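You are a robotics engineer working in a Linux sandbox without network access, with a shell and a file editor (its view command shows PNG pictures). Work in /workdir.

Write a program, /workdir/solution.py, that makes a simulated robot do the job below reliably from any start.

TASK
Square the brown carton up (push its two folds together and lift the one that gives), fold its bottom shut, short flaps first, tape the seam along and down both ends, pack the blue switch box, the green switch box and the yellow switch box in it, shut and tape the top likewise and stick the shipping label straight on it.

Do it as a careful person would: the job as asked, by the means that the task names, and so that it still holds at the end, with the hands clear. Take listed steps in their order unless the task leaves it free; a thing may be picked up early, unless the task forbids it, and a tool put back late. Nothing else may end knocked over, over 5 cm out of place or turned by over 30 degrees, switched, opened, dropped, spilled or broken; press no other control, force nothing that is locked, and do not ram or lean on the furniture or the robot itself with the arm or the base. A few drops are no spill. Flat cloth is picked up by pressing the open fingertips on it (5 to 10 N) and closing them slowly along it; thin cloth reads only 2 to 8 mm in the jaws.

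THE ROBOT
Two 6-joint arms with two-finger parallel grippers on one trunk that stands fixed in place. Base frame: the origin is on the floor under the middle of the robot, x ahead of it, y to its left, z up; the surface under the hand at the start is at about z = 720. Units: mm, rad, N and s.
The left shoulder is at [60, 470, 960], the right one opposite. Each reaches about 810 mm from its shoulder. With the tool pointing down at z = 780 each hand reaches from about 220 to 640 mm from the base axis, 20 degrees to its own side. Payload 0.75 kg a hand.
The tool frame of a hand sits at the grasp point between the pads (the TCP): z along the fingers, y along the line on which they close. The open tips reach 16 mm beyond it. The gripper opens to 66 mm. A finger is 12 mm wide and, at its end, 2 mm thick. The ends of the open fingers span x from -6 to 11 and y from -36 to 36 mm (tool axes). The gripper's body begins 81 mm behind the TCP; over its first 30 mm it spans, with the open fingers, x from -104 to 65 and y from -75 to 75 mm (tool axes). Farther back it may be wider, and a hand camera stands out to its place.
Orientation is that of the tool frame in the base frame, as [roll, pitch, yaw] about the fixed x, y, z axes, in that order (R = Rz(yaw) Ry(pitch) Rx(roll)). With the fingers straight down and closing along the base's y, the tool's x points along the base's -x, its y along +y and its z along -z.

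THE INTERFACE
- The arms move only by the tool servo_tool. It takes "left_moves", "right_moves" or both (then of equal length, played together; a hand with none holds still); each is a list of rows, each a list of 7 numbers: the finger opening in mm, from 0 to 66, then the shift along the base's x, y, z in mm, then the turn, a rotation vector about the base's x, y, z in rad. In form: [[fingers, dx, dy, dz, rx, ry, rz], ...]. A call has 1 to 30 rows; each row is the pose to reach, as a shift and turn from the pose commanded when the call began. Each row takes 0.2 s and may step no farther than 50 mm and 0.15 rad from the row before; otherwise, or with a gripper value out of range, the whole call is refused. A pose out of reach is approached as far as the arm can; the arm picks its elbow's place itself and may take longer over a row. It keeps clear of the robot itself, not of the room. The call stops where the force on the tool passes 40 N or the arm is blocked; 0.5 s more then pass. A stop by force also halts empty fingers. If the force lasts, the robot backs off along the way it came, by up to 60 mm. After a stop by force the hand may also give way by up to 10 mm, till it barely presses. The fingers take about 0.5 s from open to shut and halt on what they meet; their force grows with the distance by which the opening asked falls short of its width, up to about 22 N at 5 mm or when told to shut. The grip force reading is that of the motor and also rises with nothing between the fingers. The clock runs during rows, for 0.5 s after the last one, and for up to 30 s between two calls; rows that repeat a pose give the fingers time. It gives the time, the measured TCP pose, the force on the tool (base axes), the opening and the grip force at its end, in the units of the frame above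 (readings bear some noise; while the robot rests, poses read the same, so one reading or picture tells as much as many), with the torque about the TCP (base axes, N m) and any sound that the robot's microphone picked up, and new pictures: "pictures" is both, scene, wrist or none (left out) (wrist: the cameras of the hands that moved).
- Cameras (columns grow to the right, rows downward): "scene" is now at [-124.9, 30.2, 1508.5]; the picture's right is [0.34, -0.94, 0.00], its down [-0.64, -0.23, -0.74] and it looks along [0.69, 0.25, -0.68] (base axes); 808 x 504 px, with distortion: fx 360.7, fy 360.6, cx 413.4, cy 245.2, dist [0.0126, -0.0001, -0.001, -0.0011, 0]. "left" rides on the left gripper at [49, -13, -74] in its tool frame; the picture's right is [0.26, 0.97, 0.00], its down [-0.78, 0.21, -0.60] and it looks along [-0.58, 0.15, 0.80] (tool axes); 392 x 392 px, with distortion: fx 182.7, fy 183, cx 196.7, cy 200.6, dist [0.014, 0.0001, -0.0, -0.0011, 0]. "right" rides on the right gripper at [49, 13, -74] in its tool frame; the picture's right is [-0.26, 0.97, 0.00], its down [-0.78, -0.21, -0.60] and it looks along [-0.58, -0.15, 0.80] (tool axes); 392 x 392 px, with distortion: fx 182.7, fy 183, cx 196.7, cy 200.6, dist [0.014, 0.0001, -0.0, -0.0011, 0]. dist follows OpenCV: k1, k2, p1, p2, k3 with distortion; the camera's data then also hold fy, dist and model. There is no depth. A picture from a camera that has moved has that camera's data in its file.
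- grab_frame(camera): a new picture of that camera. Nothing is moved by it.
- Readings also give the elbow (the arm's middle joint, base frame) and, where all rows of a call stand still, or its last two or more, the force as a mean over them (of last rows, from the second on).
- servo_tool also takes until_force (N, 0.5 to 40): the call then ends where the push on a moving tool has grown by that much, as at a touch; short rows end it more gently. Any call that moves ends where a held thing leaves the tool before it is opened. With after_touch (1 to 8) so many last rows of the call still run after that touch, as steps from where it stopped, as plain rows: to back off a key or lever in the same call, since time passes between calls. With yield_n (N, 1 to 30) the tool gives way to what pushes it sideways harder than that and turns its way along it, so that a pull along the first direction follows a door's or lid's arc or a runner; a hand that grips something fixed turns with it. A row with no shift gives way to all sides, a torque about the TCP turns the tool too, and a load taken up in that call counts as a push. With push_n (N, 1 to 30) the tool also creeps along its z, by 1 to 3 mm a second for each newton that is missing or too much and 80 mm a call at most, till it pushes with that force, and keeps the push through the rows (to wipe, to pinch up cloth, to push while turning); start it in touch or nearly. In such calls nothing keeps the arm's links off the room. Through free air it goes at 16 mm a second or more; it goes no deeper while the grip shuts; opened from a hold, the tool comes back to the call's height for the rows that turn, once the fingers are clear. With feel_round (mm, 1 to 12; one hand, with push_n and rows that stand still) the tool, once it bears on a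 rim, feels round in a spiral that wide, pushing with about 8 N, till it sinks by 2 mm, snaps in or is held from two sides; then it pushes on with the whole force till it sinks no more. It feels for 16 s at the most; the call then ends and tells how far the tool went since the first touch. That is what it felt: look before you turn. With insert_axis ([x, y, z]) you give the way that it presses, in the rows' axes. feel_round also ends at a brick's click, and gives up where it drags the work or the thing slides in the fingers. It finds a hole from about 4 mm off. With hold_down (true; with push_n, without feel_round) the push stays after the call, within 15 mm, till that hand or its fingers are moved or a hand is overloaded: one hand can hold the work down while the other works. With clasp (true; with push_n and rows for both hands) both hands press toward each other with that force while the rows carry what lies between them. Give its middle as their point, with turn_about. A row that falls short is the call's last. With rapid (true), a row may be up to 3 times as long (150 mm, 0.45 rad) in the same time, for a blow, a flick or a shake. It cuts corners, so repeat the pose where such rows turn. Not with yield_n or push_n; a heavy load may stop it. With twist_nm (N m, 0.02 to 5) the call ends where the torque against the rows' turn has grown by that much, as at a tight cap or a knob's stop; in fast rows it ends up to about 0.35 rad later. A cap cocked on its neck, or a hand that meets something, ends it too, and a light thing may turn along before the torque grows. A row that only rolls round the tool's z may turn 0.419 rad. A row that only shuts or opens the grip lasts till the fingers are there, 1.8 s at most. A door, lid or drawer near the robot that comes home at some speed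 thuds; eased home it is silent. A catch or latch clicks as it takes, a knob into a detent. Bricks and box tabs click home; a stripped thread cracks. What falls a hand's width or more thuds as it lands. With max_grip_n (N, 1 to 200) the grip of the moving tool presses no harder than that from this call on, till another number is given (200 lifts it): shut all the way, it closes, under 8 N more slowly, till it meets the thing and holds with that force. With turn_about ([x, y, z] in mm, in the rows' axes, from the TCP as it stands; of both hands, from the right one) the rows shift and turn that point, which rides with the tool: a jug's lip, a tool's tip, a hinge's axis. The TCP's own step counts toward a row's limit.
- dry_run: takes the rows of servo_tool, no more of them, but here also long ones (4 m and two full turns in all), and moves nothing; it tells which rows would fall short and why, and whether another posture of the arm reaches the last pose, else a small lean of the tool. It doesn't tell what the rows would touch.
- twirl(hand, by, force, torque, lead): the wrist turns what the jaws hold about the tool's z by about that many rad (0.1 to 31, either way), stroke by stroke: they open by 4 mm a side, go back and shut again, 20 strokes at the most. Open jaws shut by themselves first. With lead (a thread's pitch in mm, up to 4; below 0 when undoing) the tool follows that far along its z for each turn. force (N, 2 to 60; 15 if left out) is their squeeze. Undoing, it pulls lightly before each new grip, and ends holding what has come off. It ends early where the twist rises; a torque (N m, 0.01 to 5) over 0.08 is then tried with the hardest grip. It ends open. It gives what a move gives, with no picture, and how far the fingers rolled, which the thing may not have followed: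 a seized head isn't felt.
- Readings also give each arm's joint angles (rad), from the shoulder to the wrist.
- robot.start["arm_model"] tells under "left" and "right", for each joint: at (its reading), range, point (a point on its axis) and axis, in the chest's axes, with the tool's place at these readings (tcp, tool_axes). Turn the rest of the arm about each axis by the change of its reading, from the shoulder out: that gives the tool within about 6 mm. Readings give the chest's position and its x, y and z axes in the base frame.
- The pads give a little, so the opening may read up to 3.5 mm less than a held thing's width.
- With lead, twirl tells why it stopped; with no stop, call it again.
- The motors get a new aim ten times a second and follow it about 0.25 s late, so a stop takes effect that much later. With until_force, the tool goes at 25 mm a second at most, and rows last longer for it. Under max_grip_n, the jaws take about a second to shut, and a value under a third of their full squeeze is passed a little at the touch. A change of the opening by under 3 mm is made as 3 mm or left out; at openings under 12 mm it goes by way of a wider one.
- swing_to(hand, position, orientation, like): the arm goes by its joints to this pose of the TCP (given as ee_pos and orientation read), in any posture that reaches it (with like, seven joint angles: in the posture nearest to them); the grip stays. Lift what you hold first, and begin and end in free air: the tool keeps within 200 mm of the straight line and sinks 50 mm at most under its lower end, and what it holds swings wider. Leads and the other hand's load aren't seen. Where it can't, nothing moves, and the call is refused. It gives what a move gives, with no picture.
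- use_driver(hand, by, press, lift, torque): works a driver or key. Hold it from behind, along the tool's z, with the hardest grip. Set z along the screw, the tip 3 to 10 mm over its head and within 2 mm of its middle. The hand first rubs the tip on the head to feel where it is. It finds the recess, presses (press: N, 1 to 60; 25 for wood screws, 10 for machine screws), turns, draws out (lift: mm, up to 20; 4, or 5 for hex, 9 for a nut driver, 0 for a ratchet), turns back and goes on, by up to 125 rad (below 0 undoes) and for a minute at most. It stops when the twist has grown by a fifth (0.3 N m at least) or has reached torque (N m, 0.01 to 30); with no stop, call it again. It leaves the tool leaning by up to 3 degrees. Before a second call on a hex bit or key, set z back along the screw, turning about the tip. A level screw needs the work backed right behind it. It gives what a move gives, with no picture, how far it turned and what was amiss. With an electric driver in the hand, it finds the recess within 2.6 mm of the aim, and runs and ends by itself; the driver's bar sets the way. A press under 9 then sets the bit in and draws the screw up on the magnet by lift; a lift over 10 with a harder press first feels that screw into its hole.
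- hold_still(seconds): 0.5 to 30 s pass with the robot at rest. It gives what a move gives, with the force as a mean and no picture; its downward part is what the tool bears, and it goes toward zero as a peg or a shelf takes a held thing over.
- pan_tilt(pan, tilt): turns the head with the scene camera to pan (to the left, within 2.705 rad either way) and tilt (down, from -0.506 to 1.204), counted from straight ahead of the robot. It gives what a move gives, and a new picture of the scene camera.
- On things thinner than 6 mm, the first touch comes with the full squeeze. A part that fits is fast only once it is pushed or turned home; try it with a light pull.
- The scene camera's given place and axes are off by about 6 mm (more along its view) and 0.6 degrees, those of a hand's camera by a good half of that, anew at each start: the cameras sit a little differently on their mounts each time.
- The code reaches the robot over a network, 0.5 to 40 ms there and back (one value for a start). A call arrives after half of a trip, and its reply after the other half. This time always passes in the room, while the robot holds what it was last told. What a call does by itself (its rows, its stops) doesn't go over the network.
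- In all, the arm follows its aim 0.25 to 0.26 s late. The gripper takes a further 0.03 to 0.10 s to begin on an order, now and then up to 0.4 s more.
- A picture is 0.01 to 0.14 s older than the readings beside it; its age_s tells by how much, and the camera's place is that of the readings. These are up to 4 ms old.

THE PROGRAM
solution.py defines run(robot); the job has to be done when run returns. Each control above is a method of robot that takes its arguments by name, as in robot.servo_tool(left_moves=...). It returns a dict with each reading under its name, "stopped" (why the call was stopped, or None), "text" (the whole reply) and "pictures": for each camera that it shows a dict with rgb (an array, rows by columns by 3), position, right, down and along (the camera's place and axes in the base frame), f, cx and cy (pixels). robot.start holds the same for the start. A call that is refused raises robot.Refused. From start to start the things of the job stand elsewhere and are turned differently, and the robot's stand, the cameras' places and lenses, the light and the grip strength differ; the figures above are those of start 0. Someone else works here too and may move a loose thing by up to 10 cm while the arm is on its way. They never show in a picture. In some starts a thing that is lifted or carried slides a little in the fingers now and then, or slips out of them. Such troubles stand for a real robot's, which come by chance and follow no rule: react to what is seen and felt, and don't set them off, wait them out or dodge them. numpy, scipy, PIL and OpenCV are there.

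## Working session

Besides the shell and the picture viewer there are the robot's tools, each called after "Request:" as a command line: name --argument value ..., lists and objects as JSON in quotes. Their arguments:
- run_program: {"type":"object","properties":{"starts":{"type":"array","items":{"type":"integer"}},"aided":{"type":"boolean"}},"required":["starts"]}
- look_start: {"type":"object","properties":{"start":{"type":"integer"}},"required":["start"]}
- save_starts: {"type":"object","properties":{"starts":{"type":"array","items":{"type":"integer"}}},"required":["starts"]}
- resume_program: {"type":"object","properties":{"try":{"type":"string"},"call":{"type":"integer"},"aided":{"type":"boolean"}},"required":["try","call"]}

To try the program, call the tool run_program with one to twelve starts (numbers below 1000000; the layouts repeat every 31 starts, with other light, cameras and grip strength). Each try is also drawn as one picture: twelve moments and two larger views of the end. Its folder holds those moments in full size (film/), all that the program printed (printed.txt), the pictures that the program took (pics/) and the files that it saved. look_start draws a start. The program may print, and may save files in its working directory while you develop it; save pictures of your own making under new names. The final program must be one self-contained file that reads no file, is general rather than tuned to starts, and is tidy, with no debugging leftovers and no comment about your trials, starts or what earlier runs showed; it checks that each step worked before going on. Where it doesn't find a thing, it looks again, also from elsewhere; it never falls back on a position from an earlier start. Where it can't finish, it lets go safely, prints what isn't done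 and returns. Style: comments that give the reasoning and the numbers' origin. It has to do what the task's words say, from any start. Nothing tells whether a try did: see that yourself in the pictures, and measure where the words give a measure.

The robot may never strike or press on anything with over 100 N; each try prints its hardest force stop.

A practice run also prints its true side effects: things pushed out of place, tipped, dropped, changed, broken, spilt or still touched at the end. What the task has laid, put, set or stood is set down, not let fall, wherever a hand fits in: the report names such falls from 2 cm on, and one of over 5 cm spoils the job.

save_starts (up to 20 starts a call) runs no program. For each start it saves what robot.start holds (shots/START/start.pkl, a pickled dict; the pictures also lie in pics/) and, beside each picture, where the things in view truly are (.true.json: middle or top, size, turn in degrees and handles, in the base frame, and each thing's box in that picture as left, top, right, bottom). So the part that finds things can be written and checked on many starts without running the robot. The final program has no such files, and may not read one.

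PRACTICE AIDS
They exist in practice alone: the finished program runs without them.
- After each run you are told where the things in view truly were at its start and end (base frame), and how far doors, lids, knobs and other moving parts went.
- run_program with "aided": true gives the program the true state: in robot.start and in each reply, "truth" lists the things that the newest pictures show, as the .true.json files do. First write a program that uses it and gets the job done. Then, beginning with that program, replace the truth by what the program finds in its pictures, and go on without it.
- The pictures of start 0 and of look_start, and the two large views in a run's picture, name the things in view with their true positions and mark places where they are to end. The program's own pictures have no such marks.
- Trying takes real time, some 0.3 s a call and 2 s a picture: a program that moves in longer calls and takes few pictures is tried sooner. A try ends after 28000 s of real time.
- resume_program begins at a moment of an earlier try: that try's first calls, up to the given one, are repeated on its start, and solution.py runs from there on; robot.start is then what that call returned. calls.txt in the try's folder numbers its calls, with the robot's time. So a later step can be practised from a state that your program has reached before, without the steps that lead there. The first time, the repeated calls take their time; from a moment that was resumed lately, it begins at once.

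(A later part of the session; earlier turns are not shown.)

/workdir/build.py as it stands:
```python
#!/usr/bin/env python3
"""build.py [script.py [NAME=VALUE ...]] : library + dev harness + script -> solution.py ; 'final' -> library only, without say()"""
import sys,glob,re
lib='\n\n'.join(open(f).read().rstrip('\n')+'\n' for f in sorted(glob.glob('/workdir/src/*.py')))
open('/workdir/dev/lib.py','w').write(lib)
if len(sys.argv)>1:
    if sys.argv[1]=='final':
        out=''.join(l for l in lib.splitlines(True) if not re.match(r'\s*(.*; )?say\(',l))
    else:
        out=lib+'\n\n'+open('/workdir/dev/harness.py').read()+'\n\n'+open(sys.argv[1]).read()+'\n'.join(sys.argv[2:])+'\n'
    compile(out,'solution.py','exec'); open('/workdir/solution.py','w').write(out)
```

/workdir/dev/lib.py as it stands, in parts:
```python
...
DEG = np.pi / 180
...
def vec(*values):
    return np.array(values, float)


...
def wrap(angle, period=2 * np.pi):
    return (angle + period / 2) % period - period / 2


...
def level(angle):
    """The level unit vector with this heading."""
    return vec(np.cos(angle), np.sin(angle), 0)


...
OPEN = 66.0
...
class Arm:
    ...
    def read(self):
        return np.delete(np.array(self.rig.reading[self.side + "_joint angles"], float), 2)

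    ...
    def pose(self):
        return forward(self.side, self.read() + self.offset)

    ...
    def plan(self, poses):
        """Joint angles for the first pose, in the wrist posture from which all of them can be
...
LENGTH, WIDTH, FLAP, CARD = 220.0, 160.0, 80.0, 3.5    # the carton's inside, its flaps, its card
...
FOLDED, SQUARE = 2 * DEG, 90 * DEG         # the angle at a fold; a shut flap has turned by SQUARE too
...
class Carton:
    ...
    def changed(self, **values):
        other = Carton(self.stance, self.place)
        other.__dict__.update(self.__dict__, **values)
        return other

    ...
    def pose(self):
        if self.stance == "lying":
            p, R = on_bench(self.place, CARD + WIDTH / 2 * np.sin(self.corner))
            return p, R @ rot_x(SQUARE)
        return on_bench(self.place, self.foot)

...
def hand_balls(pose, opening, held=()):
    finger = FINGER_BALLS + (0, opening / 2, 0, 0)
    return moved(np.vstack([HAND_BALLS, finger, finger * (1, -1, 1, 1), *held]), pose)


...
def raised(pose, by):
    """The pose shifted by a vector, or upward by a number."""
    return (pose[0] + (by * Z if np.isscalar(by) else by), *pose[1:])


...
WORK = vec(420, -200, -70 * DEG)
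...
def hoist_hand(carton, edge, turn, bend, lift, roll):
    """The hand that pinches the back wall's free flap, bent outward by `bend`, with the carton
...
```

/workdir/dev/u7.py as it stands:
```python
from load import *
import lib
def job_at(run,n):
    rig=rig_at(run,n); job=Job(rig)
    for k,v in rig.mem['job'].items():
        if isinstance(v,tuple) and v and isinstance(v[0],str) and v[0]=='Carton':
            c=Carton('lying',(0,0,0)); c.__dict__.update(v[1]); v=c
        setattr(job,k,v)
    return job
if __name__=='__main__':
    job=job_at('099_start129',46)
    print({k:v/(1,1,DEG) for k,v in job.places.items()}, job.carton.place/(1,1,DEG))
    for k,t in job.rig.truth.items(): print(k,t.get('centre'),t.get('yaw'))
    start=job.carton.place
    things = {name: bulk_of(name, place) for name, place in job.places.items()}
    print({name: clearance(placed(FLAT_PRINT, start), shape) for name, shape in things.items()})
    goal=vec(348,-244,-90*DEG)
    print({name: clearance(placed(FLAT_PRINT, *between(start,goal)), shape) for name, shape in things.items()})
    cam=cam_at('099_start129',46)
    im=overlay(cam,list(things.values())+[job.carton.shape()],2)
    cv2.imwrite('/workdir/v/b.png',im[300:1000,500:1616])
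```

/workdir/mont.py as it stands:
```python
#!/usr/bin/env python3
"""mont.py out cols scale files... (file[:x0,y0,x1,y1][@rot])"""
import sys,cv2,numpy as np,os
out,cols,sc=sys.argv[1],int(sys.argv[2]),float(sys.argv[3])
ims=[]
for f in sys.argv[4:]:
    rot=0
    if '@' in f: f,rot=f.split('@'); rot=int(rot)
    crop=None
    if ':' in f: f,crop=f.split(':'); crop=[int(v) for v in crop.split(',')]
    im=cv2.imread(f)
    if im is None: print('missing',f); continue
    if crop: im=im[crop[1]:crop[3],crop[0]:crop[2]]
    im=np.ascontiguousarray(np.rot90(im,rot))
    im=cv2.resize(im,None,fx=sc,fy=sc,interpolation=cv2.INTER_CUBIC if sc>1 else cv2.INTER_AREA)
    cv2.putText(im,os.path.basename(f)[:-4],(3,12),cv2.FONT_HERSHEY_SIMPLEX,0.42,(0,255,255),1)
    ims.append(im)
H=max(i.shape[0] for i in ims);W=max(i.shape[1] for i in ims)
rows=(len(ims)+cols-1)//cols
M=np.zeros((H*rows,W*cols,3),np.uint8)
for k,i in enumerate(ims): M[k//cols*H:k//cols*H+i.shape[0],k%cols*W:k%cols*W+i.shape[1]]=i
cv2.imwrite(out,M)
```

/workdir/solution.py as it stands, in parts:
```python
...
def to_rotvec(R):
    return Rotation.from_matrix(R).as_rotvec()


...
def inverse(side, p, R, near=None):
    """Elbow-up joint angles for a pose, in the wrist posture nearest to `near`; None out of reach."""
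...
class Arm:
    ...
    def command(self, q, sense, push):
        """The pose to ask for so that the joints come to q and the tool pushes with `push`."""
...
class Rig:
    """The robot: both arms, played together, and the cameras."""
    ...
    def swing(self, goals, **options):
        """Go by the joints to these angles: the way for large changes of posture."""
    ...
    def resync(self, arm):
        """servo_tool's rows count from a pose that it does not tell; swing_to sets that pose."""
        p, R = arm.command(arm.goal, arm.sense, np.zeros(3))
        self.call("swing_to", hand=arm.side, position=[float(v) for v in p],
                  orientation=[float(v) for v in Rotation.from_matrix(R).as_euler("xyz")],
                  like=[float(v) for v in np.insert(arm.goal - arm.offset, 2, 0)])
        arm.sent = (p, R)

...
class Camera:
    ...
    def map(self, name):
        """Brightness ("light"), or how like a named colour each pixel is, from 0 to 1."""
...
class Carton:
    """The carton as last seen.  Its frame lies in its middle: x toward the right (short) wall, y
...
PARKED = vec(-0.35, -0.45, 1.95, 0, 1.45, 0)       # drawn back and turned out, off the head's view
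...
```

Request:
run_program --starts '[222]' --aided true

```text
start 222: the program ran to its end; ended at 283 s after 150 calls; force stops 0; side effects: none; picture: runs/116_start222/film.png
truly, at the start (base frame, mm): brown carton middle [304.0, -234.0, 722.0], turned -70.0 degrees; blue switch box middle [323.0, -37.0, 743.0], turned -6.0 degrees; brown carton inside top [262.0, -249.0, 804.0], turned -70.0 degrees; green switch box middle [352.0, 57.0, 743.0], turned -9.0 degrees; yellow switch box middle [353.0, 150.0, 743.0], turned -1.0 degrees; shipping label middle [502.0, 14.0, 795.0], turned -119.0 degrees; brown carton back wall middle [358.0, -384.0, 731.0], turned to 178.0 degrees (shut 90.0, open 0.0); brown carton back top flap middle [444.0, -353.0, 731.0], turned to 0.0 degrees (shut 90.0, open 0.0); label feeder middle [525.0, 1.0, 757.0], turned -119.0 degrees; brown carton back bottom flap middle [272.0, -415.0, 731.0], turned to 0.0 degrees (shut 90.0, open 0.0); brown carton front top flap middle [390.0, -203.0, 722.0], turned to 0.0 degrees (shut 90.0, open 0.0); brown carton left wall middle [294.0, -205.0, 728.0], turned to 2.0 degrees (shut 90.0, open 0.0); brown carton left top flap middle [376.0, -176.0, 728.0], turned to 0.0 degrees (shut 90.0, open 0.0); brown carton front bottom flap middle [218.0, -265.0, 722.0], turned to 0.0 degrees (shut 90.0, open 0.0); brown carton left bottom flap middle [212.0, -235.0, 728.0], turned to 0.0 degrees (shut 90.0, open 0.0); red tape gun middle [476.0, -518.0, 749.0], turned 13.0 degrees
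truly, at the end (base frame, mm): brown carton middle [347.0, -241.0, 722.0], turned -87.0 degrees; blue switch box middle [598.0, -357.0, 743.0], turned -108.0 degrees; brown carton inside top [302.0, -243.0, 803.0], turned -87.0 degrees; green switch box middle [352.0, 57.0, 743.0], turned -9.0 degrees; yellow switch box middle [353.0, 150.0, 743.0], turned -1.0 degrees; shipping label middle [502.0, 14.0, 795.0], turned -119.0 degrees; brown carton back bottom flap middle [255.0, -243.0, 885.0], turned to 0.0 degrees (shut 90.0, open 0.0); brown carton back wall middle [347.0, -238.0, 885.0], turned to 89.0 degrees (shut 90.0, open 0.0); brown carton left bottom flap middle [253.0, -133.0, 804.0], turned to 0.0 degrees (shut 90.0, open 0.0); brown carton right bottom flap middle [266.0, -356.0, 804.0], turned to -0.0 degrees (shut 90.0, open 0.0); brown carton front bottom flap middle [256.0, -246.0, 722.0], turned to 0.1 degrees (shut 90.0, open 0.0); brown carton left wall middle [340.0, -128.0, 804.0], turned to 91.0 degrees (shut 90.0, open 0.0); brown carton right wall middle [353.0, -351.0, 804.0], turned to 91.0 degrees (shut 90.0, open 0.0); brown carton back top flap middle [438.0, -233.0, 885.0], turned to 0.0 degrees (shut 90.0, open 0.0); brown carton left top flap middle [427.0, -123.0, 804.0], turned to 0.3 degrees (shut 90.0, open 0.0); brown carton right top flap middle [440.0, -346.0, 804.0], turned to 0.2 degrees (shut 90.0, open 0.0)
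truly, parts that move: brown carton back wall turns from 90 (shut) to 0 (open) degrees: 178 at the start, 45 to 178 on the way, 89 at the end; brown carton back top flap turns from 90 (shut) to 0 (open) degrees: 0 at the start, 0 to 0 on the way, 0 at the end; brown carton back bottom flap turns from 90 (shut) to 0 (open) degrees: 0 at the start, 0 to 0 on the way, 0 at the end; brown carton front top flap turns from 90 (shut) to 0 (open) degrees: 0 at the start, 0 to 0.1 on the way, 0.1 at the end; brown carton left wall turns from 90 (shut) to 0 (open) degrees: 2 at the start, 2 to 135 on the way, 91 at the end; brown carton left top flap turns from 90 (shut) to 0 (open) degrees: 0 at the start, 0 to 0.3 on the way, 0.3 at the end; brown carton front bottom flap turns from 90 (shut) to 0 (open) degrees: 0 at the start, 0 to 0.1 on the way, 0.1 at the end; brown carton left bottom flap turns from 90 (shut) to 0 (open) degrees: 0 at the start, 0 to 0 on the way, 0 at the end
```

```bash
cd /workdir; grep -v "gun?" runs/116_start222/log.txt | sed -n '/STEP 2/,$p' | cut -c1-260 | head -24; grep "room\|found" runs/116_start222/log.txt | head -8
```

```text
== STEP 2 standing it bottom up call 101
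   T#102 91 b ? ? 0 -0 t ? ? 0 0 @ 347 -240 804 y-87 t0 
     found lying [ 348.1 -244.3  -87.4] corner 92 flaps [ 0.  1. -4.  3.] share 0.74
   !103 right hand out of reach, approached as far as the arm can: row 20 (row 20: the arm would meet the robot's body; short by 6.0 mm and 0.035 rad)
   !104 right hand out of reach, approached as far as the arm can: row 1 (row 1: the arm would meet the robot's body; short by 29.0 mm and 0.035 rad)
#104 begin.travel R 162 -256 954 e 0 0 0 a0 F 0 1 1 w66 |  
   !106 right hand out of reach, approached as far as the arm can: row 1 (row 1: the arm would meet the robot's body; short by 21.0 mm and 0.017 rad)
#106 begin.travel R 162 -255 943 e 0 0 0 a0 F -1 1 0 w66 |  
   !108 right hand out of reach, approached as far as the arm can: row 1 (row 1: the arm would meet the robot's body; short by 24.0 mm and 0.017 rad)
#108 begin.travel R 162 -255 941 e 0 0 0 a0 F -0 2 1 w66 |  
   TROUBLE the right arm is blocked
#110 ithdraw.let_go R 162 -255 940 e -0 0 -0 a0 F -1 -1 2 w66 |  
#111 epeat.withdraw R 161 -255 962 e -0 -1 -0 a0 F 0 -1 -1 w66 |  
#112 epeat.withdraw R 161 -255 983 e -0 -0 -0 a0 F 0 -0 -2 w66 |  
#113 epeat.withdraw R 162 -255 1010 e -0 0 -0 a0 F 1 0 -1 w66 |  
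   T#116 91 b ? ? 0 -0 t ? ? 0 0 @ 347 -240 804 y-87 t0 
     found lying [ 348.1 -244.5  -87.2] corner 92 flaps [ 0.  1. -4.  3.] share 0.74
   !117 right hand out of reach, approached as far as the arm can: row 20 (row 20: the arm would meet the robot's body; short by 5.0 mm and 0.035 rad)
   !118 right hand out of reach, approached as far as the arm can: row 1 (row 1: the arm would meet the robot's body; short by 33.0 mm and 0.035 rad)
#118 begin.travel R 162 -256 959 e 0 0 0 a0 F -1 1 1 w66 |  
   !120 right hand out of reach, approached as far as the arm can: row 1 (row 1: the arm would meet the robot's body; short by 28.0 mm and 0.017 rad)
#120 begin.travel R 163 -256 953 e 0 0 0 a0 F 0 -0 2 w66 |  
   !122 right hand out of reach, approached as far as the arm can: row 1 (row 1: the arm would meet the robot's body; short by 27.0 mm and 0.017 rad)
#122 begin.travel R 163 -255 949 e 0 0 0 a0 F 0 0 2 w66 |  
   room 7.1 [ 332.9 -314.1  -70.4] [array([ 348., -244.,  -90.])]
   room 4.1 [ 333.  -314.   -70.4] [array([ 348., -244.,  -90.])]
   room 0.8 [ 350.8 -252.3  -87.3] []
     found lying [ 348.2 -244.5  -87.3] corner 92 flaps [ 0.  1. -3.  3.] share 0.74
     found lying [ 348.1 -244.3  -87.4] corner 92 flaps [ 0.  1. -4.  3.] share 0.74
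     found lying [ 348.1 -244.5  -87.2] corner 92 flaps [ 0.  1. -4.  3.] share 0.74
     found lying [ 348.  -244.4  -87.4] corner 92 flaps [ 0.  1. -4.  3.] share 0.73
     found lying [ 348.1 -244.5  -87.4] corner 92 flaps [ 0.  1. -4.  3.] share 0.74
```

```bash
cd /workdir; ls runs/115_start213/pics | grep png | sed -n '76,130p' | tr '\n' ' '; python3 mont.py v/a.png 4 1.3 runs/115_start213/pics/073_scene.png:250,100,620,380 runs/115_start213/pics/079_scene.png:250,100,620,380 runs/115_start213/pics/137_scene.png:250,100,620,380 runs/115_start213/pics/256_scene.png:250,100,620,380
```

```text
285_right.png 291_right.png 296_right.png 301_right.png 303_scene.png 304_scene.png 307_left.png 311_right.png 313_scene.png 314_scene.png 320_scene.png 334_scene.png 335_scene.png 336_scene.png 340_scene.png 347_scene.png 348_scene.png 349_scene.png 352_right.png 354_right.png 364_scene.png 365_scene.png 368_right.png 370_scene.png 372_right.png 376_left.png 379_right.png 382_left.png 385_right.png 387_scene.png 388_scene.png 390_right.png 392_scene.png 394_right.png 397_left.png 400_right.png 403_left.png 406_right.png 408_scene.png 409_scene.png 411_right.png 413_scene.png 415_right.png 418_left.png 421_right.png 424_left.png 427_right.png 429_scene.png 430_scene.png 432_right.png 434_scene.png 436_right.png 439_left.png 442_right.png 445_left.png 
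```

View /workdir/v/a.png

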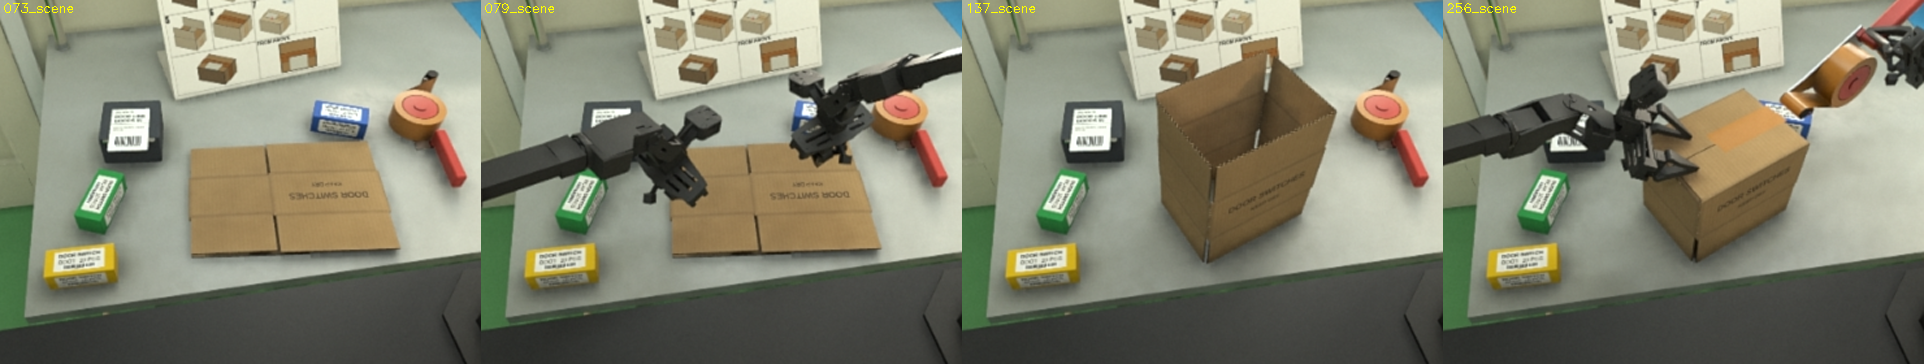

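```bash
cd /workdir; grep -h "stand_up.begin" runs/09[3-9]_*/log.txt runs/1[01]*/log.txt | awk '{print $4,$5,$6}' | sort -n | head -14 | tr '\n' ';'; echo; grep -l "robot's body" runs/09[3-9]_*/log.txt runs/1[01]*/log.txt; P=runs/115_start213/pics; python3 mont.py v/a.png 4 1.2 $P/349_scene.png:250,80,642,380 $P/352_right.png $P/354_right.png $P/364_scene.png:250,80,642,380 $P/372_right.png $P/379_right.png $P/382_left.png $P/385_right.png; sed -n '312,335p' runs/115_start213/calls.txt | cut -c1-100 | tr '\n' ';'
```

```text
200 -184 889;219 -177 888;222 -184 889;226 -192 888;230 -188 888;231 -182 889;233 -187 890;234 -190 888;237 -175 890;238 -189 890;239 -190 890;239 -192 890;240 -187 889;240 -188 890;
runs/093_start102/log.txt
runs/093_start98/log.txt
runs/106_start158/log.txt
runs/106_start160/log.txt
runs/108_start158/log.txt
runs/116_start222/log.txt
312 632.3 s servo_tool;313 636.5 s servo_tool;314 636.6 s grab_frame;315 640.4 s grab_frame;316 643.8 s grab_frame;317 647.6 s servo_tool;318 649.0 s servo_tool;319 649.0 s grab_frame;320 650.2 s servo_tool;321 650.2 s grab_frame;322 652.1 s servo_tool;323 653.5 s servo_tool;324 655.5 s servo_tool;325 656.4 s servo_tool;326 657.6 s servo_tool;327 658.8 s servo_tool;328 660.3 s servo_tool;329 661.0 s swing_to;330 664.5 s servo_tool;331 664.5 s grab_frame;332 667.6 s grab_frame;333 671.2 s servo_tool;334 672.8 s servo_tool;335 672.8 s grab_frame;
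```

View /workdir/v/a.png

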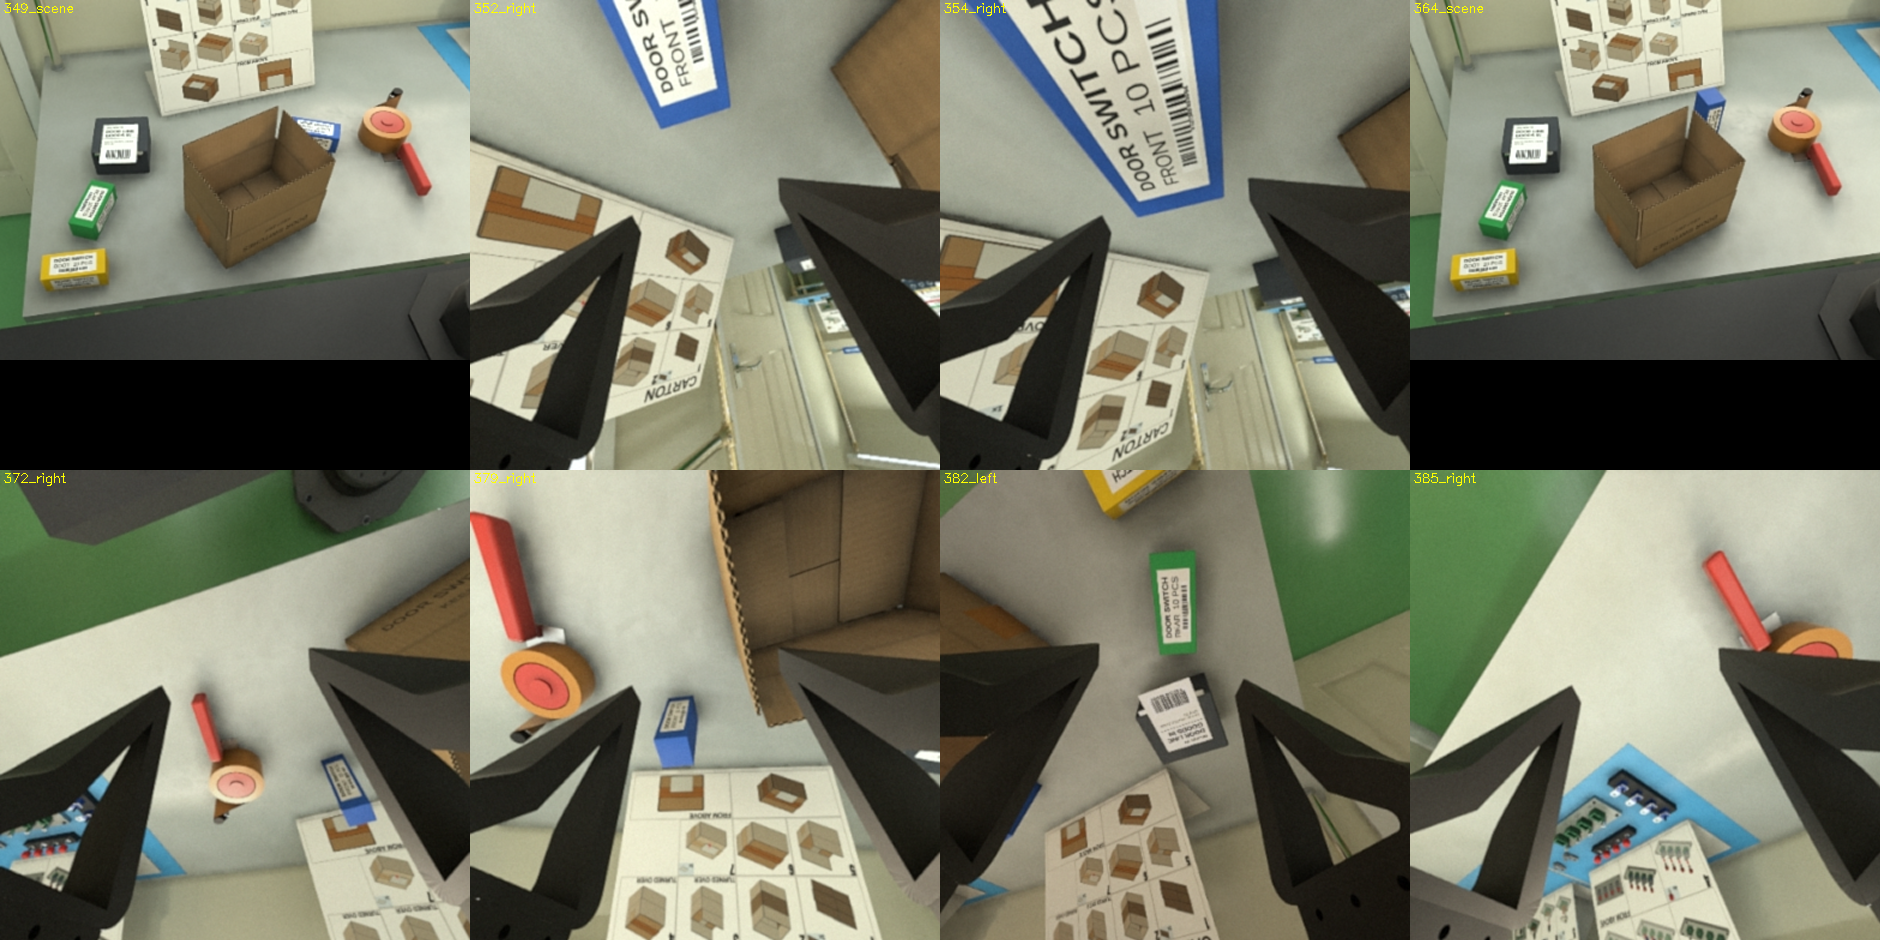

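```bash
cd /workdir; python3 build.py; grep -h -B1 -A1 "robot's body" runs/093_start102/log.txt runs/093_start98/log.txt runs/106_start158/log.txt runs/106_start160/log.txt | cut -c1-150 | head -14; cd dev; cat > t14.py <<'EOF'
from u7 import *
import lib
def near(balls):
    d=np.hypot(balls[:,0]-60,balls[:,1]+470)-balls[:,3]; k=np.argmin(d); return f'{d[k]:.0f}@z{balls[k,2]:.0f}#{k}'
for n in (103,104,106,108):
    job=job_at('116_start222',n); a=job.right
    print(n,a.pose[0],near(hand_balls(a.pose,66)),(a.read()+a.offset).round(2))
job=job_at('116_start222',102); arm=job.right
for place in ((348,-244,-87),(348,-280,-90),(348,-184,-90),(380,-244,-87),(348,-244,-75),(348,-244,-103)):
  carton=job.carton.changed(place=vec(place[0],place[1],place[2]*DEG),corner=SQUARE)
  goal = vec(*WORK[:2], carton.place[2] + wrap(WORK[2] - carton.place[2], np.pi))
  here = carton.place + carton.foot * level(carton.place[2] + SQUARE)
  there = goal - (WIDTH / 2 * np.sin(carton.corner) + CARD) * level(goal[2] + SQUARE)
  stages = ((here, 0, 35, 0), (here, 16, 19, 0), (here, 32, 3, 25), (there, 52, 30, 15),(there, 70, 15, 3), (there, 90, 0, 0))
  outward=carton.pose[1][:,2]
  for roll in (-90,90):
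    hoist = [hoist_hand(carton, *stage, roll) for stage in stages]
    row=[]
    for run in (100,60,0):
        path=[(*raised(hoist[0], out * outward - down * Z)[:2], opening) for out, down, opening in ((run, 22, OPEN), (0, 22, OPEN), (0, 10, 25))] + hoist
        q,room=arm.plan(path)
        row.append(f'{run}: x{path[0][0][0]:.0f} room {room:.2f} {near(hand_balls(path[0][:2],66))}')
    print(place,roll,*row,sep=' | ')
EOF
python3 t14.py; sed -n 1,60p ../src/ka_fallen.py
```

```text
   T#360 91 b ? 90 90 90 t ? 0 1 -0 @ 398 -174 772 y-70 t90 
   !361 left hand out of reach, approached as far as the arm can: row 1 (row 1: the arm would meet the robot's body; short by 23.0 mm and 0.0 rad)
   tight 361 move_carton.go l furn -36 arms 253 things -20
--
     found lying [ 345.9 -244.3  -88.1] corner 92 flaps [ 0.  1. -4.  4.] share 0.73
   !103 right hand out of reach, approached as far as the arm can: row 20 (row 20: the arm would meet the robot's body; short by 7.0 mm and 0.035 rad)
   T#105 91 b 0 0 0 -0 t 0 0 0 ? @ 345 -240 804 y-88 t0 
--
#278 pple_gun.begin R 154 -517 915 e 0 -0 -0 a0 F 0 -1 1 w0 |  
   !279 right hand out of reach, approached as far as the arm can: row 1 (row 1: the arm would meet the robot's body; short by 9.0 mm and 0.0 rad)
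   tight 279 gun_found.topple_gun r furn -31 arms 293 things 99
--
#292 pple_gun.begin R 280 -492 923 e 1 -0 2 a0 F -2 0 -1 w0 |  
   !293 right hand out of reach, approached as far as the arm can: row 17 (row 17: the arm would meet the robot's body; short by 13.0 mm and 0.0 rad)
103 [ 149.8 -254.5  969.1] 142@z1020#10 [ 1.9 -0.2  2.5 -0.9  1.4  0.7]
104 [ 149.4 -253.9  963. ] 143@z1014#10 [ 1.9 -0.2  2.5 -0.9  1.4  0.7]
106 [ 148.6 -252.2  952.8] 144@z1004#10 [ 1.9 -0.2  2.5 -0.9  1.4  0.8]
108 [ 148.8 -252.3  950.2] 144@z1001#10 [ 1.9 -0.2  2.5 -0.9  1.4  0.8]
(348, -244, -87) | -90 | 100: x145 room 0.51 141@z950#10 | 60: x185 room 0.51 152@z950#10 | 0: x245 room 0.52 174@z1012#0
(348, -244, -87) | 90 | 100: x145 room -5.26 82@z970#4 | 60: x185 room -5.26 88@z970#4 | 0: x245 room -5.26 116@z970#4
(348, -280, -90) | -90 | 100: x145 room 0.44 119@z950#10 | 60: x185 room 0.44 128@z950#10 | 0: x245 room 0.45 152@z1012#0
(348, -280, -90) | 90 | 100: x145 room -5.26 63@z970#4 | 60: x185 room -5.26 65@z970#4 | 0: x245 room -5.26 93@z970#4
(348, -184, -90) | -90 | 100: x145 room 0.57 215@z950#10 | 60: x185 room 0.57 220@z950#10 | 0: x245 room 0.57 240@z950#10
(348, -184, -90) | 90 | 100: x145 room -5.27 158@z970#4 | 60: x185 room -5.27 159@z970#4 | 0: x245 room -5.27 175@z970#4
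(380, -244, -87) | -90 | 100: x177 room 0.51 147@z950#10 | 60: x217 room 0.51 164@z950#10 | 0: x277 room 0.54 180@z1012#0
(380, -244, -87) | 90 | 100: x177 room -5.25 84@z970#4 | 60: x217 room -5.25 99@z970#4 | 0: x277 room -5.25 137@z970#4
(348, -244, -75) | -90 | 100: x151 room 0.29 91@z950#10 | 60: x189 room 0.29 105@z1012#0 | 0: x247 room 0.34 122@z1012#0
(348, -244, -75) | 90 | 100: x152 room -5.31 25@z970#4 | 60: x191 room -5.31 53@z970#4 | 0: x249 room -5.31 107@z970#4
(348, -244, -103) | -90 | 100: x150 room 0.57 218@z950#10 | 60: x189 room 0.57 214@z950#10 | 0: x248 room 0.57 220@z950#10
(348, -244, -103) | 90 | 100: x149 room -5.29 170@z970#4 | 60: x188 room -5.29 159@z970#4 | 0: x247 room -5.29 158@z970#4
# ----------------------------------------------------------------------------------------------
# A tape gun that has slipped out of the hand may lie out of reach, on an edge or upside down.
# ----------------------------------------------------------------------------------------------
# The gun's frame over its place.  Unless it lies flat, it also rests on its handle's end.
GUN_LIES = {"flat": (np.zeros(3), np.eye(3)), "upside down": (GUN_HEIGHT * Z, rot_x(np.pi) @ rot_y(4 * DEG)),
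            "on its roll": (vec(0, -28.5, 53), rot_x(-SQUARE) @ rot_z(-20.4 * DEG)),
            "on its roller": (vec(0, 28.5, 59), rot_x(SQUARE) @ rot_z(6.3 * DEG))}
# Its steel plate, its red parts and its orange parts, from whichever side it is seen.
GUN_PARTS = (joined(block("steel", (100, 54, 3), (-17, -20, 1.5)), block("steel", (90, 40, 3)).posed((vec(58, -37, 1.5), rot_z(-27 * DEG)))),
             joined(GUN[0], drum("red", 35, 52, (0, 0, 29.4), 8)), joined(GUN[2], block("roll", (22, 22, 48), ROLLER)))
HANDLE_END = vec(-166, -26.3, 22)


def match_gun(cameras, spot, within, angles, cell):
    """Each lie is drawn as the cameras would see it at this spot, and slid over their pictures.  The
    best match: the square millimetres that it explains, its lie and its place."""
    rim = int(within / cell)
    steps = np.arange(-rim - 220 // cell, rim + 220 // cell + 1) * cell
    ground = np.stack(np.meshgrid(spot[0] + steps, spot[1] + steps, BENCH + 35, indexing="ij"), -1)[:, :, 0]
    middle, votes, options = ground[rim:-rim, rim:-rim], [], []
    for camera in cameras:
        warmth, lit = camera.at("hue", ground).sum(-1), camera.at("light", ground) > 60
        warm = np.clip(6 * (warmth - np.median(warmth)) - 0.5, 0, 1)       # redder than the bench, even in a glare
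        votes.append([(2 * layer - 1) * lit for layer in (camera.at("pink", ground), warm)])
    for lie, angle in itertools.product(GUN_LIES, angles):
        pose, scores = compose(on_bench(vec(*spot[:2], angle)), GUN_LIES[lie]), []
        for camera, layers in zip(cameras, votes):
            nearest = np.argmin([part.posed(pose).depth(camera.p, middle.reshape(-1, 3) - camera.p) for part in GUN_PARTS], 0)
            scores.append([cv2.matchTemplate(layer, np.float32(drawn.reshape(middle.shape[:2])), cv2.TM_CCORR)
                           for layer, drawn in zip(layers, (nearest == 1, nearest > 0))])
        red, warm = np.sum(scores, 0)
        total = red + np.minimum(0.5 * warm, 2 * red)      # the carton is as warm, but has no red
        i, j = np.unravel_index(np.argmax(total), total.shape)
        options.append((total[i, j] * cell ** 2, lie, vec(spot[0] + cell * (i - rim), spot[1] + cell * (j - rim), angle)))
    say('   lie',*[f'{n}: {s:.0f} {x/(1,1,DEG)}' for s,n,x in (max((o for o in options if o[1]==l),key=lambda o:o[0]) for l in GUN_LIES) if s>2500])
    return max(options, key=lambda option: option[0])


def find_fallen_gun(camera):
    """Roughly the place of the gun however it lies, or None."""
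    area, _, place = max((match_gun([camera], spot, 160, np.arange(0, 360, 12) * DEG, 8) for spot in itertools.product((340, 650), (-800, -490, -180))),
                         key=lambda option: option[0])
    return place if area > 1800 else None


def gun_found(job):
    """Look for the gun, and closely at how it lies.  True if it lies flat; else it is brought to lie so."""
    arm = job.right
    place = job.places["gun"] = job.search("fallen gun", arm)
    head, spot = job.rig.look(), on_bench(place)[0] - 50 * level(place[2])
    try:
        job.begin({arm: job.best(arm, [[(*viewing(spot, aim(heading(spot - shoulder("right")) / DEG, dip), 350), OPEN)] for dip in (110, 90, 70)])})
        _, lie, place = match_gun([head, job.rig.look("right")], place, 40, place[2] + np.arange(-20, 21, 4) * DEG, 4)
        job.places["gun"] = place
        if lie != "flat":
            (turn_gun_over if lie == "upside down" else topple_gun)(job, GUN_LIES[lie])
    finally:
        job.note("gun", None)
    job.note("gun", place if lie == "flat" else None)
    return lie == "flat"
```

```bash
cd /workdir; grep -A7 "robot's body" runs/093_start98/log.txt | cut -c1-150; cat > /tmp/probe.py <<'EOF'

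def run(robot):
    rig = Rig(robot); arm = rig.right
    for a in rig.arms: rig.resync(a)
    rig.swing({a: PARKED for a in rig.arms})
    def poses(place, outs, up=0):
        carton = Carton("lying", vec(place[0], place[1], place[2] * DEG))
        here = carton.place + carton.foot * level(carton.place[2] + SQUARE)
        h = hoist_hand(carton, here, 0, 35, 0, -90)
        return [raised(h, out * carton.pose[1][:, 2] - (22 - up) * Z) for out in outs]
    path = poses((400, -200, -90), (0,), 100) + poses((400, -200, -90), (0,))
    rig.swing({arm: arm.plan(path)[0]})
    for place in ((348,-244,-87),(340,-244,-87),(348,-280,-90),(348,-244,-75),(348,-280,-72),(348,-184,-90),(348,-120,-90),(372,-244,-87),(372,-280,-75),(396,-280,-75),(348,-244,-103)):
        rows = []
        outs = (-40, -20, 0, 20, 40, 55, 70, 85, 100)
        for p in poses(place, (-40,), 80) + poses(place, outs):
            q = inverse("right", *p[:2], arm.goal)
            c = arm.command(q, np.zeros(6), np.zeros(3))
            rows.append([66.0, *map(float, c[0] - arm.sent[0]), *map(float, to_rotvec(c[1] @ arm.sent[1].T))])
        print(place, robot.dry_run(right_moves=rows)["text"][:230].replace("\n", " "))
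EOF
python3 build.py final; cat /tmp/probe.py >> solution.py
```

```text
   !103 right hand out of reach, approached as far as the arm can: row 20 (row 20: the arm would meet the robot's body; short by 7.0 mm and 0.035 rad)
   T#105 91 b 0 0 0 -0 t 0 0 0 ? @ 345 -240 804 y-88 t0 
#106 step.stand_up R 261 -252 891 e 5 -4 0 a2 F -0 -2 2 w66 |  
#107 step.stand_up R 261 -251 914 e 6 -3 1 a2 F 1 -0 -2 w3 |  
   pinch 3.1
#109 step.stand_up R 503 -177 955 e 6 -5 5 a2 F -5 -5 3 w2 |  
   pinch 2.3
#110 step.stand_up R 503 -177 955 e 6 -5 5 a2 F 1 1 1 w30 |  
```

Request:
run_program --starts '[222]' --aided true

```text
start 222: the program ran to its end; ended at 10 s after 15 calls; force stops 0; side effects: none; picture: runs/117_start222/film.png
truly, at the start (base frame, mm): brown carton middle [304.0, -234.0, 722.0], turned -70.0 degrees; blue switch box middle [323.0, -37.0, 743.0], turned -6.0 degrees; brown carton inside top [262.0, -249.0, 804.0], turned -70.0 degrees; green switch box middle [352.0, 57.0, 743.0], turned -9.0 degrees; yellow switch box middle [353.0, 150.0, 743.0], turned -1.0 degrees; shipping label middle [502.0, 14.0, 795.0], turned -119.0 degrees; brown carton back wall middle [358.0, -384.0, 731.0], turned to 178.0 degrees (shut 90.0, open 0.0); brown carton back top flap middle [444.0, -353.0, 731.0], turned to 0.0 degrees (shut 90.0, open 0.0); label feeder middle [525.0, 1.0, 757.0], turned -119.0 degrees; brown carton back bottom flap middle [272.0, -415.0, 731.0], turned to 0.0 degrees (shut 90.0, open 0.0); brown carton front top flap middle [390.0, -203.0, 722.0], turned to 0.0 degrees (shut 90.0, open 0.0); brown carton left wall middle [294.0, -205.0, 728.0], turned to 2.0 degrees (shut 90.0, open 0.0); brown carton left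 top flap middle [376.0, -176.0, 728.0], turned to 0.0 degrees (shut 90.0, open 0.0); brown carton front bottom flap middle [218.0, -265.0, 722.0], turned to 0.0 degrees (shut 90.0, open 0.0); brown carton left bottom flap middle [212.0, -235.0, 728.0], turned to 0.0 degrees (shut 90.0, open 0.0); red tape gun middle [476.0, -518.0, 749.0], turned 13.0 degrees
truly, at the end (base frame, mm): brown carton middle [304.0, -234.0, 722.0], turned -70.0 degrees; blue switch box middle [323.0, -37.0, 743.0], turned -6.0 degrees; brown carton inside top [262.0, -249.0, 804.0], turned -70.0 degrees; green switch box middle [352.0, 57.0, 743.0], turned -9.0 degrees; yellow switch box middle [353.0, 150.0, 743.0], turned -1.0 degrees; shipping label middle [502.0, 14.0, 795.0], turned -119.0 degrees; brown carton left wall middle [294.0, -205.0, 728.0], turned to 2.0 degrees (shut 90.0, open 0.0); brown carton left top flap middle [376.0, -176.0, 728.0], turned to 0.0 degrees (shut 90.0, open 0.0); brown carton left bottom flap middle [212.0, -235.0, 728.0], turned to 0.0 degrees (shut 90.0, open 0.0); brown carton front top flap middle [390.0, -203.0, 722.0], turned to 0.0 degrees (shut 90.0, open 0.0); brown carton front bottom flap middle [218.0, -265.0, 722.0], turned to 0.0 degrees (shut 90.0, open 0.0); brown carton back wall middle [358.0, -384.0, 731.0], turned to 178.0 degrees (shut 90.0, open 0.0); brown carton back top flap middle [444.0, -353.0, 731.0], turned to 0.0 degrees (shut 90.0, open 0.0); brown carton back bottom flap middle [272.0, -415.0, 731.0], turned to 0.0 degrees (shut 90.0, open 0.0); label feeder middle [525.0, 1.0, 757.0], turned -119.0 degrees; red tape gun middle [476.0, -518.0, 749.0], turned 13.0 degrees
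truly, parts that move: brown carton back wall turns from 90 (shut) to 0 (open) degrees: 178 at the start, 178 to 178 on the way, 178 at the end; brown carton back top flap turns from 90 (shut) to 0 (open) degrees: 0 at the start, 0 to 0 on the way, 0 at the end; brown carton back bottom flap turns from 90 (shut) to 0 (open) degrees: 0 at the start, 0 to 0 on the way, 0 at the end; brown carton front top flap turns from 90 (shut) to 0 (open) degrees: 0 at the start, 0 to 0 on the way, 0 at the end; brown carton left wall turns from 90 (shut) to 0 (open) degrees: 2 at the start, 2 to 2 on the way, 2 at the end; brown carton left top flap turns from 90 (shut) to 0 (open) degrees: 0 at the start, 0 to 0 on the way, 0 at the end; brown carton front bottom flap turns from 90 (shut) to 0 (open) degrees: 0 at the start, 0 to 0 on the way, 0 at the end; brown carton left bottom flap turns from 90 (shut) to 0 (open) degrees: 0 at the start, 0 to 0 on the way, 0 at the end
(348, -244, -87) right hand would fall short: row 10 (row 10: the arm would meet the robot's body; short by 5.0 mm and 0.0 rad; no clear posture reaches the last pose from here; it does with the tool turned by [-0.157, 0.0, -0.209] rad about the b
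(340, -244, -87) right hand would fall short: row 10 (row 10: the arm would meet the robot's body; short by 12.0 mm and 0.0 rad; no clear posture reaches the last pose from here; it does with the tool turned by [-0.157, 0.0, -0.209] rad about the 
(348, -280, -90) right hand would fall short: row 10 (row 10: the arm would meet the robot's body; short by 11.0 mm and 0.0 rad; no clear posture reaches the last pose from here; it does with the tool turned by [-0.157, 0.0, -0.209] rad about the 
(348, -244, -75) right hand would fall short: row 9, 10 (row 9: the arm would meet the robot's body; short by 4.0 mm and 0.0 rad; no clear posture reaches the last pose from here; it does with the tool turned by [-0.157, 0.157, -0.157] rad about t
(348, -280, -72) right hand would fall short: row 8, 9, 10 (row 8: the arm would meet the robot's body; short by 16.0 mm and 0.0 rad; no clear posture reaches the last pose from here; it does with the tool turned by [-0.314, 0.297, -0.297] rad abo
(348, -184, -90) every row is in reach
(348, -120, -90) every row is in reach
(372, -244, -87) every row is in reach
(372, -280, -75) right hand would fall short: row 10 (row 10: the arm would meet the robot's body; short by 11.0 mm and 0.0 rad; no clear posture reaches the last pose from here; it does with the tool turned by [-0.14, -0.035, -0.209] rad about th
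(396, -280, -75) every row is in reach
(348, -244, -103) every row is in reach
```

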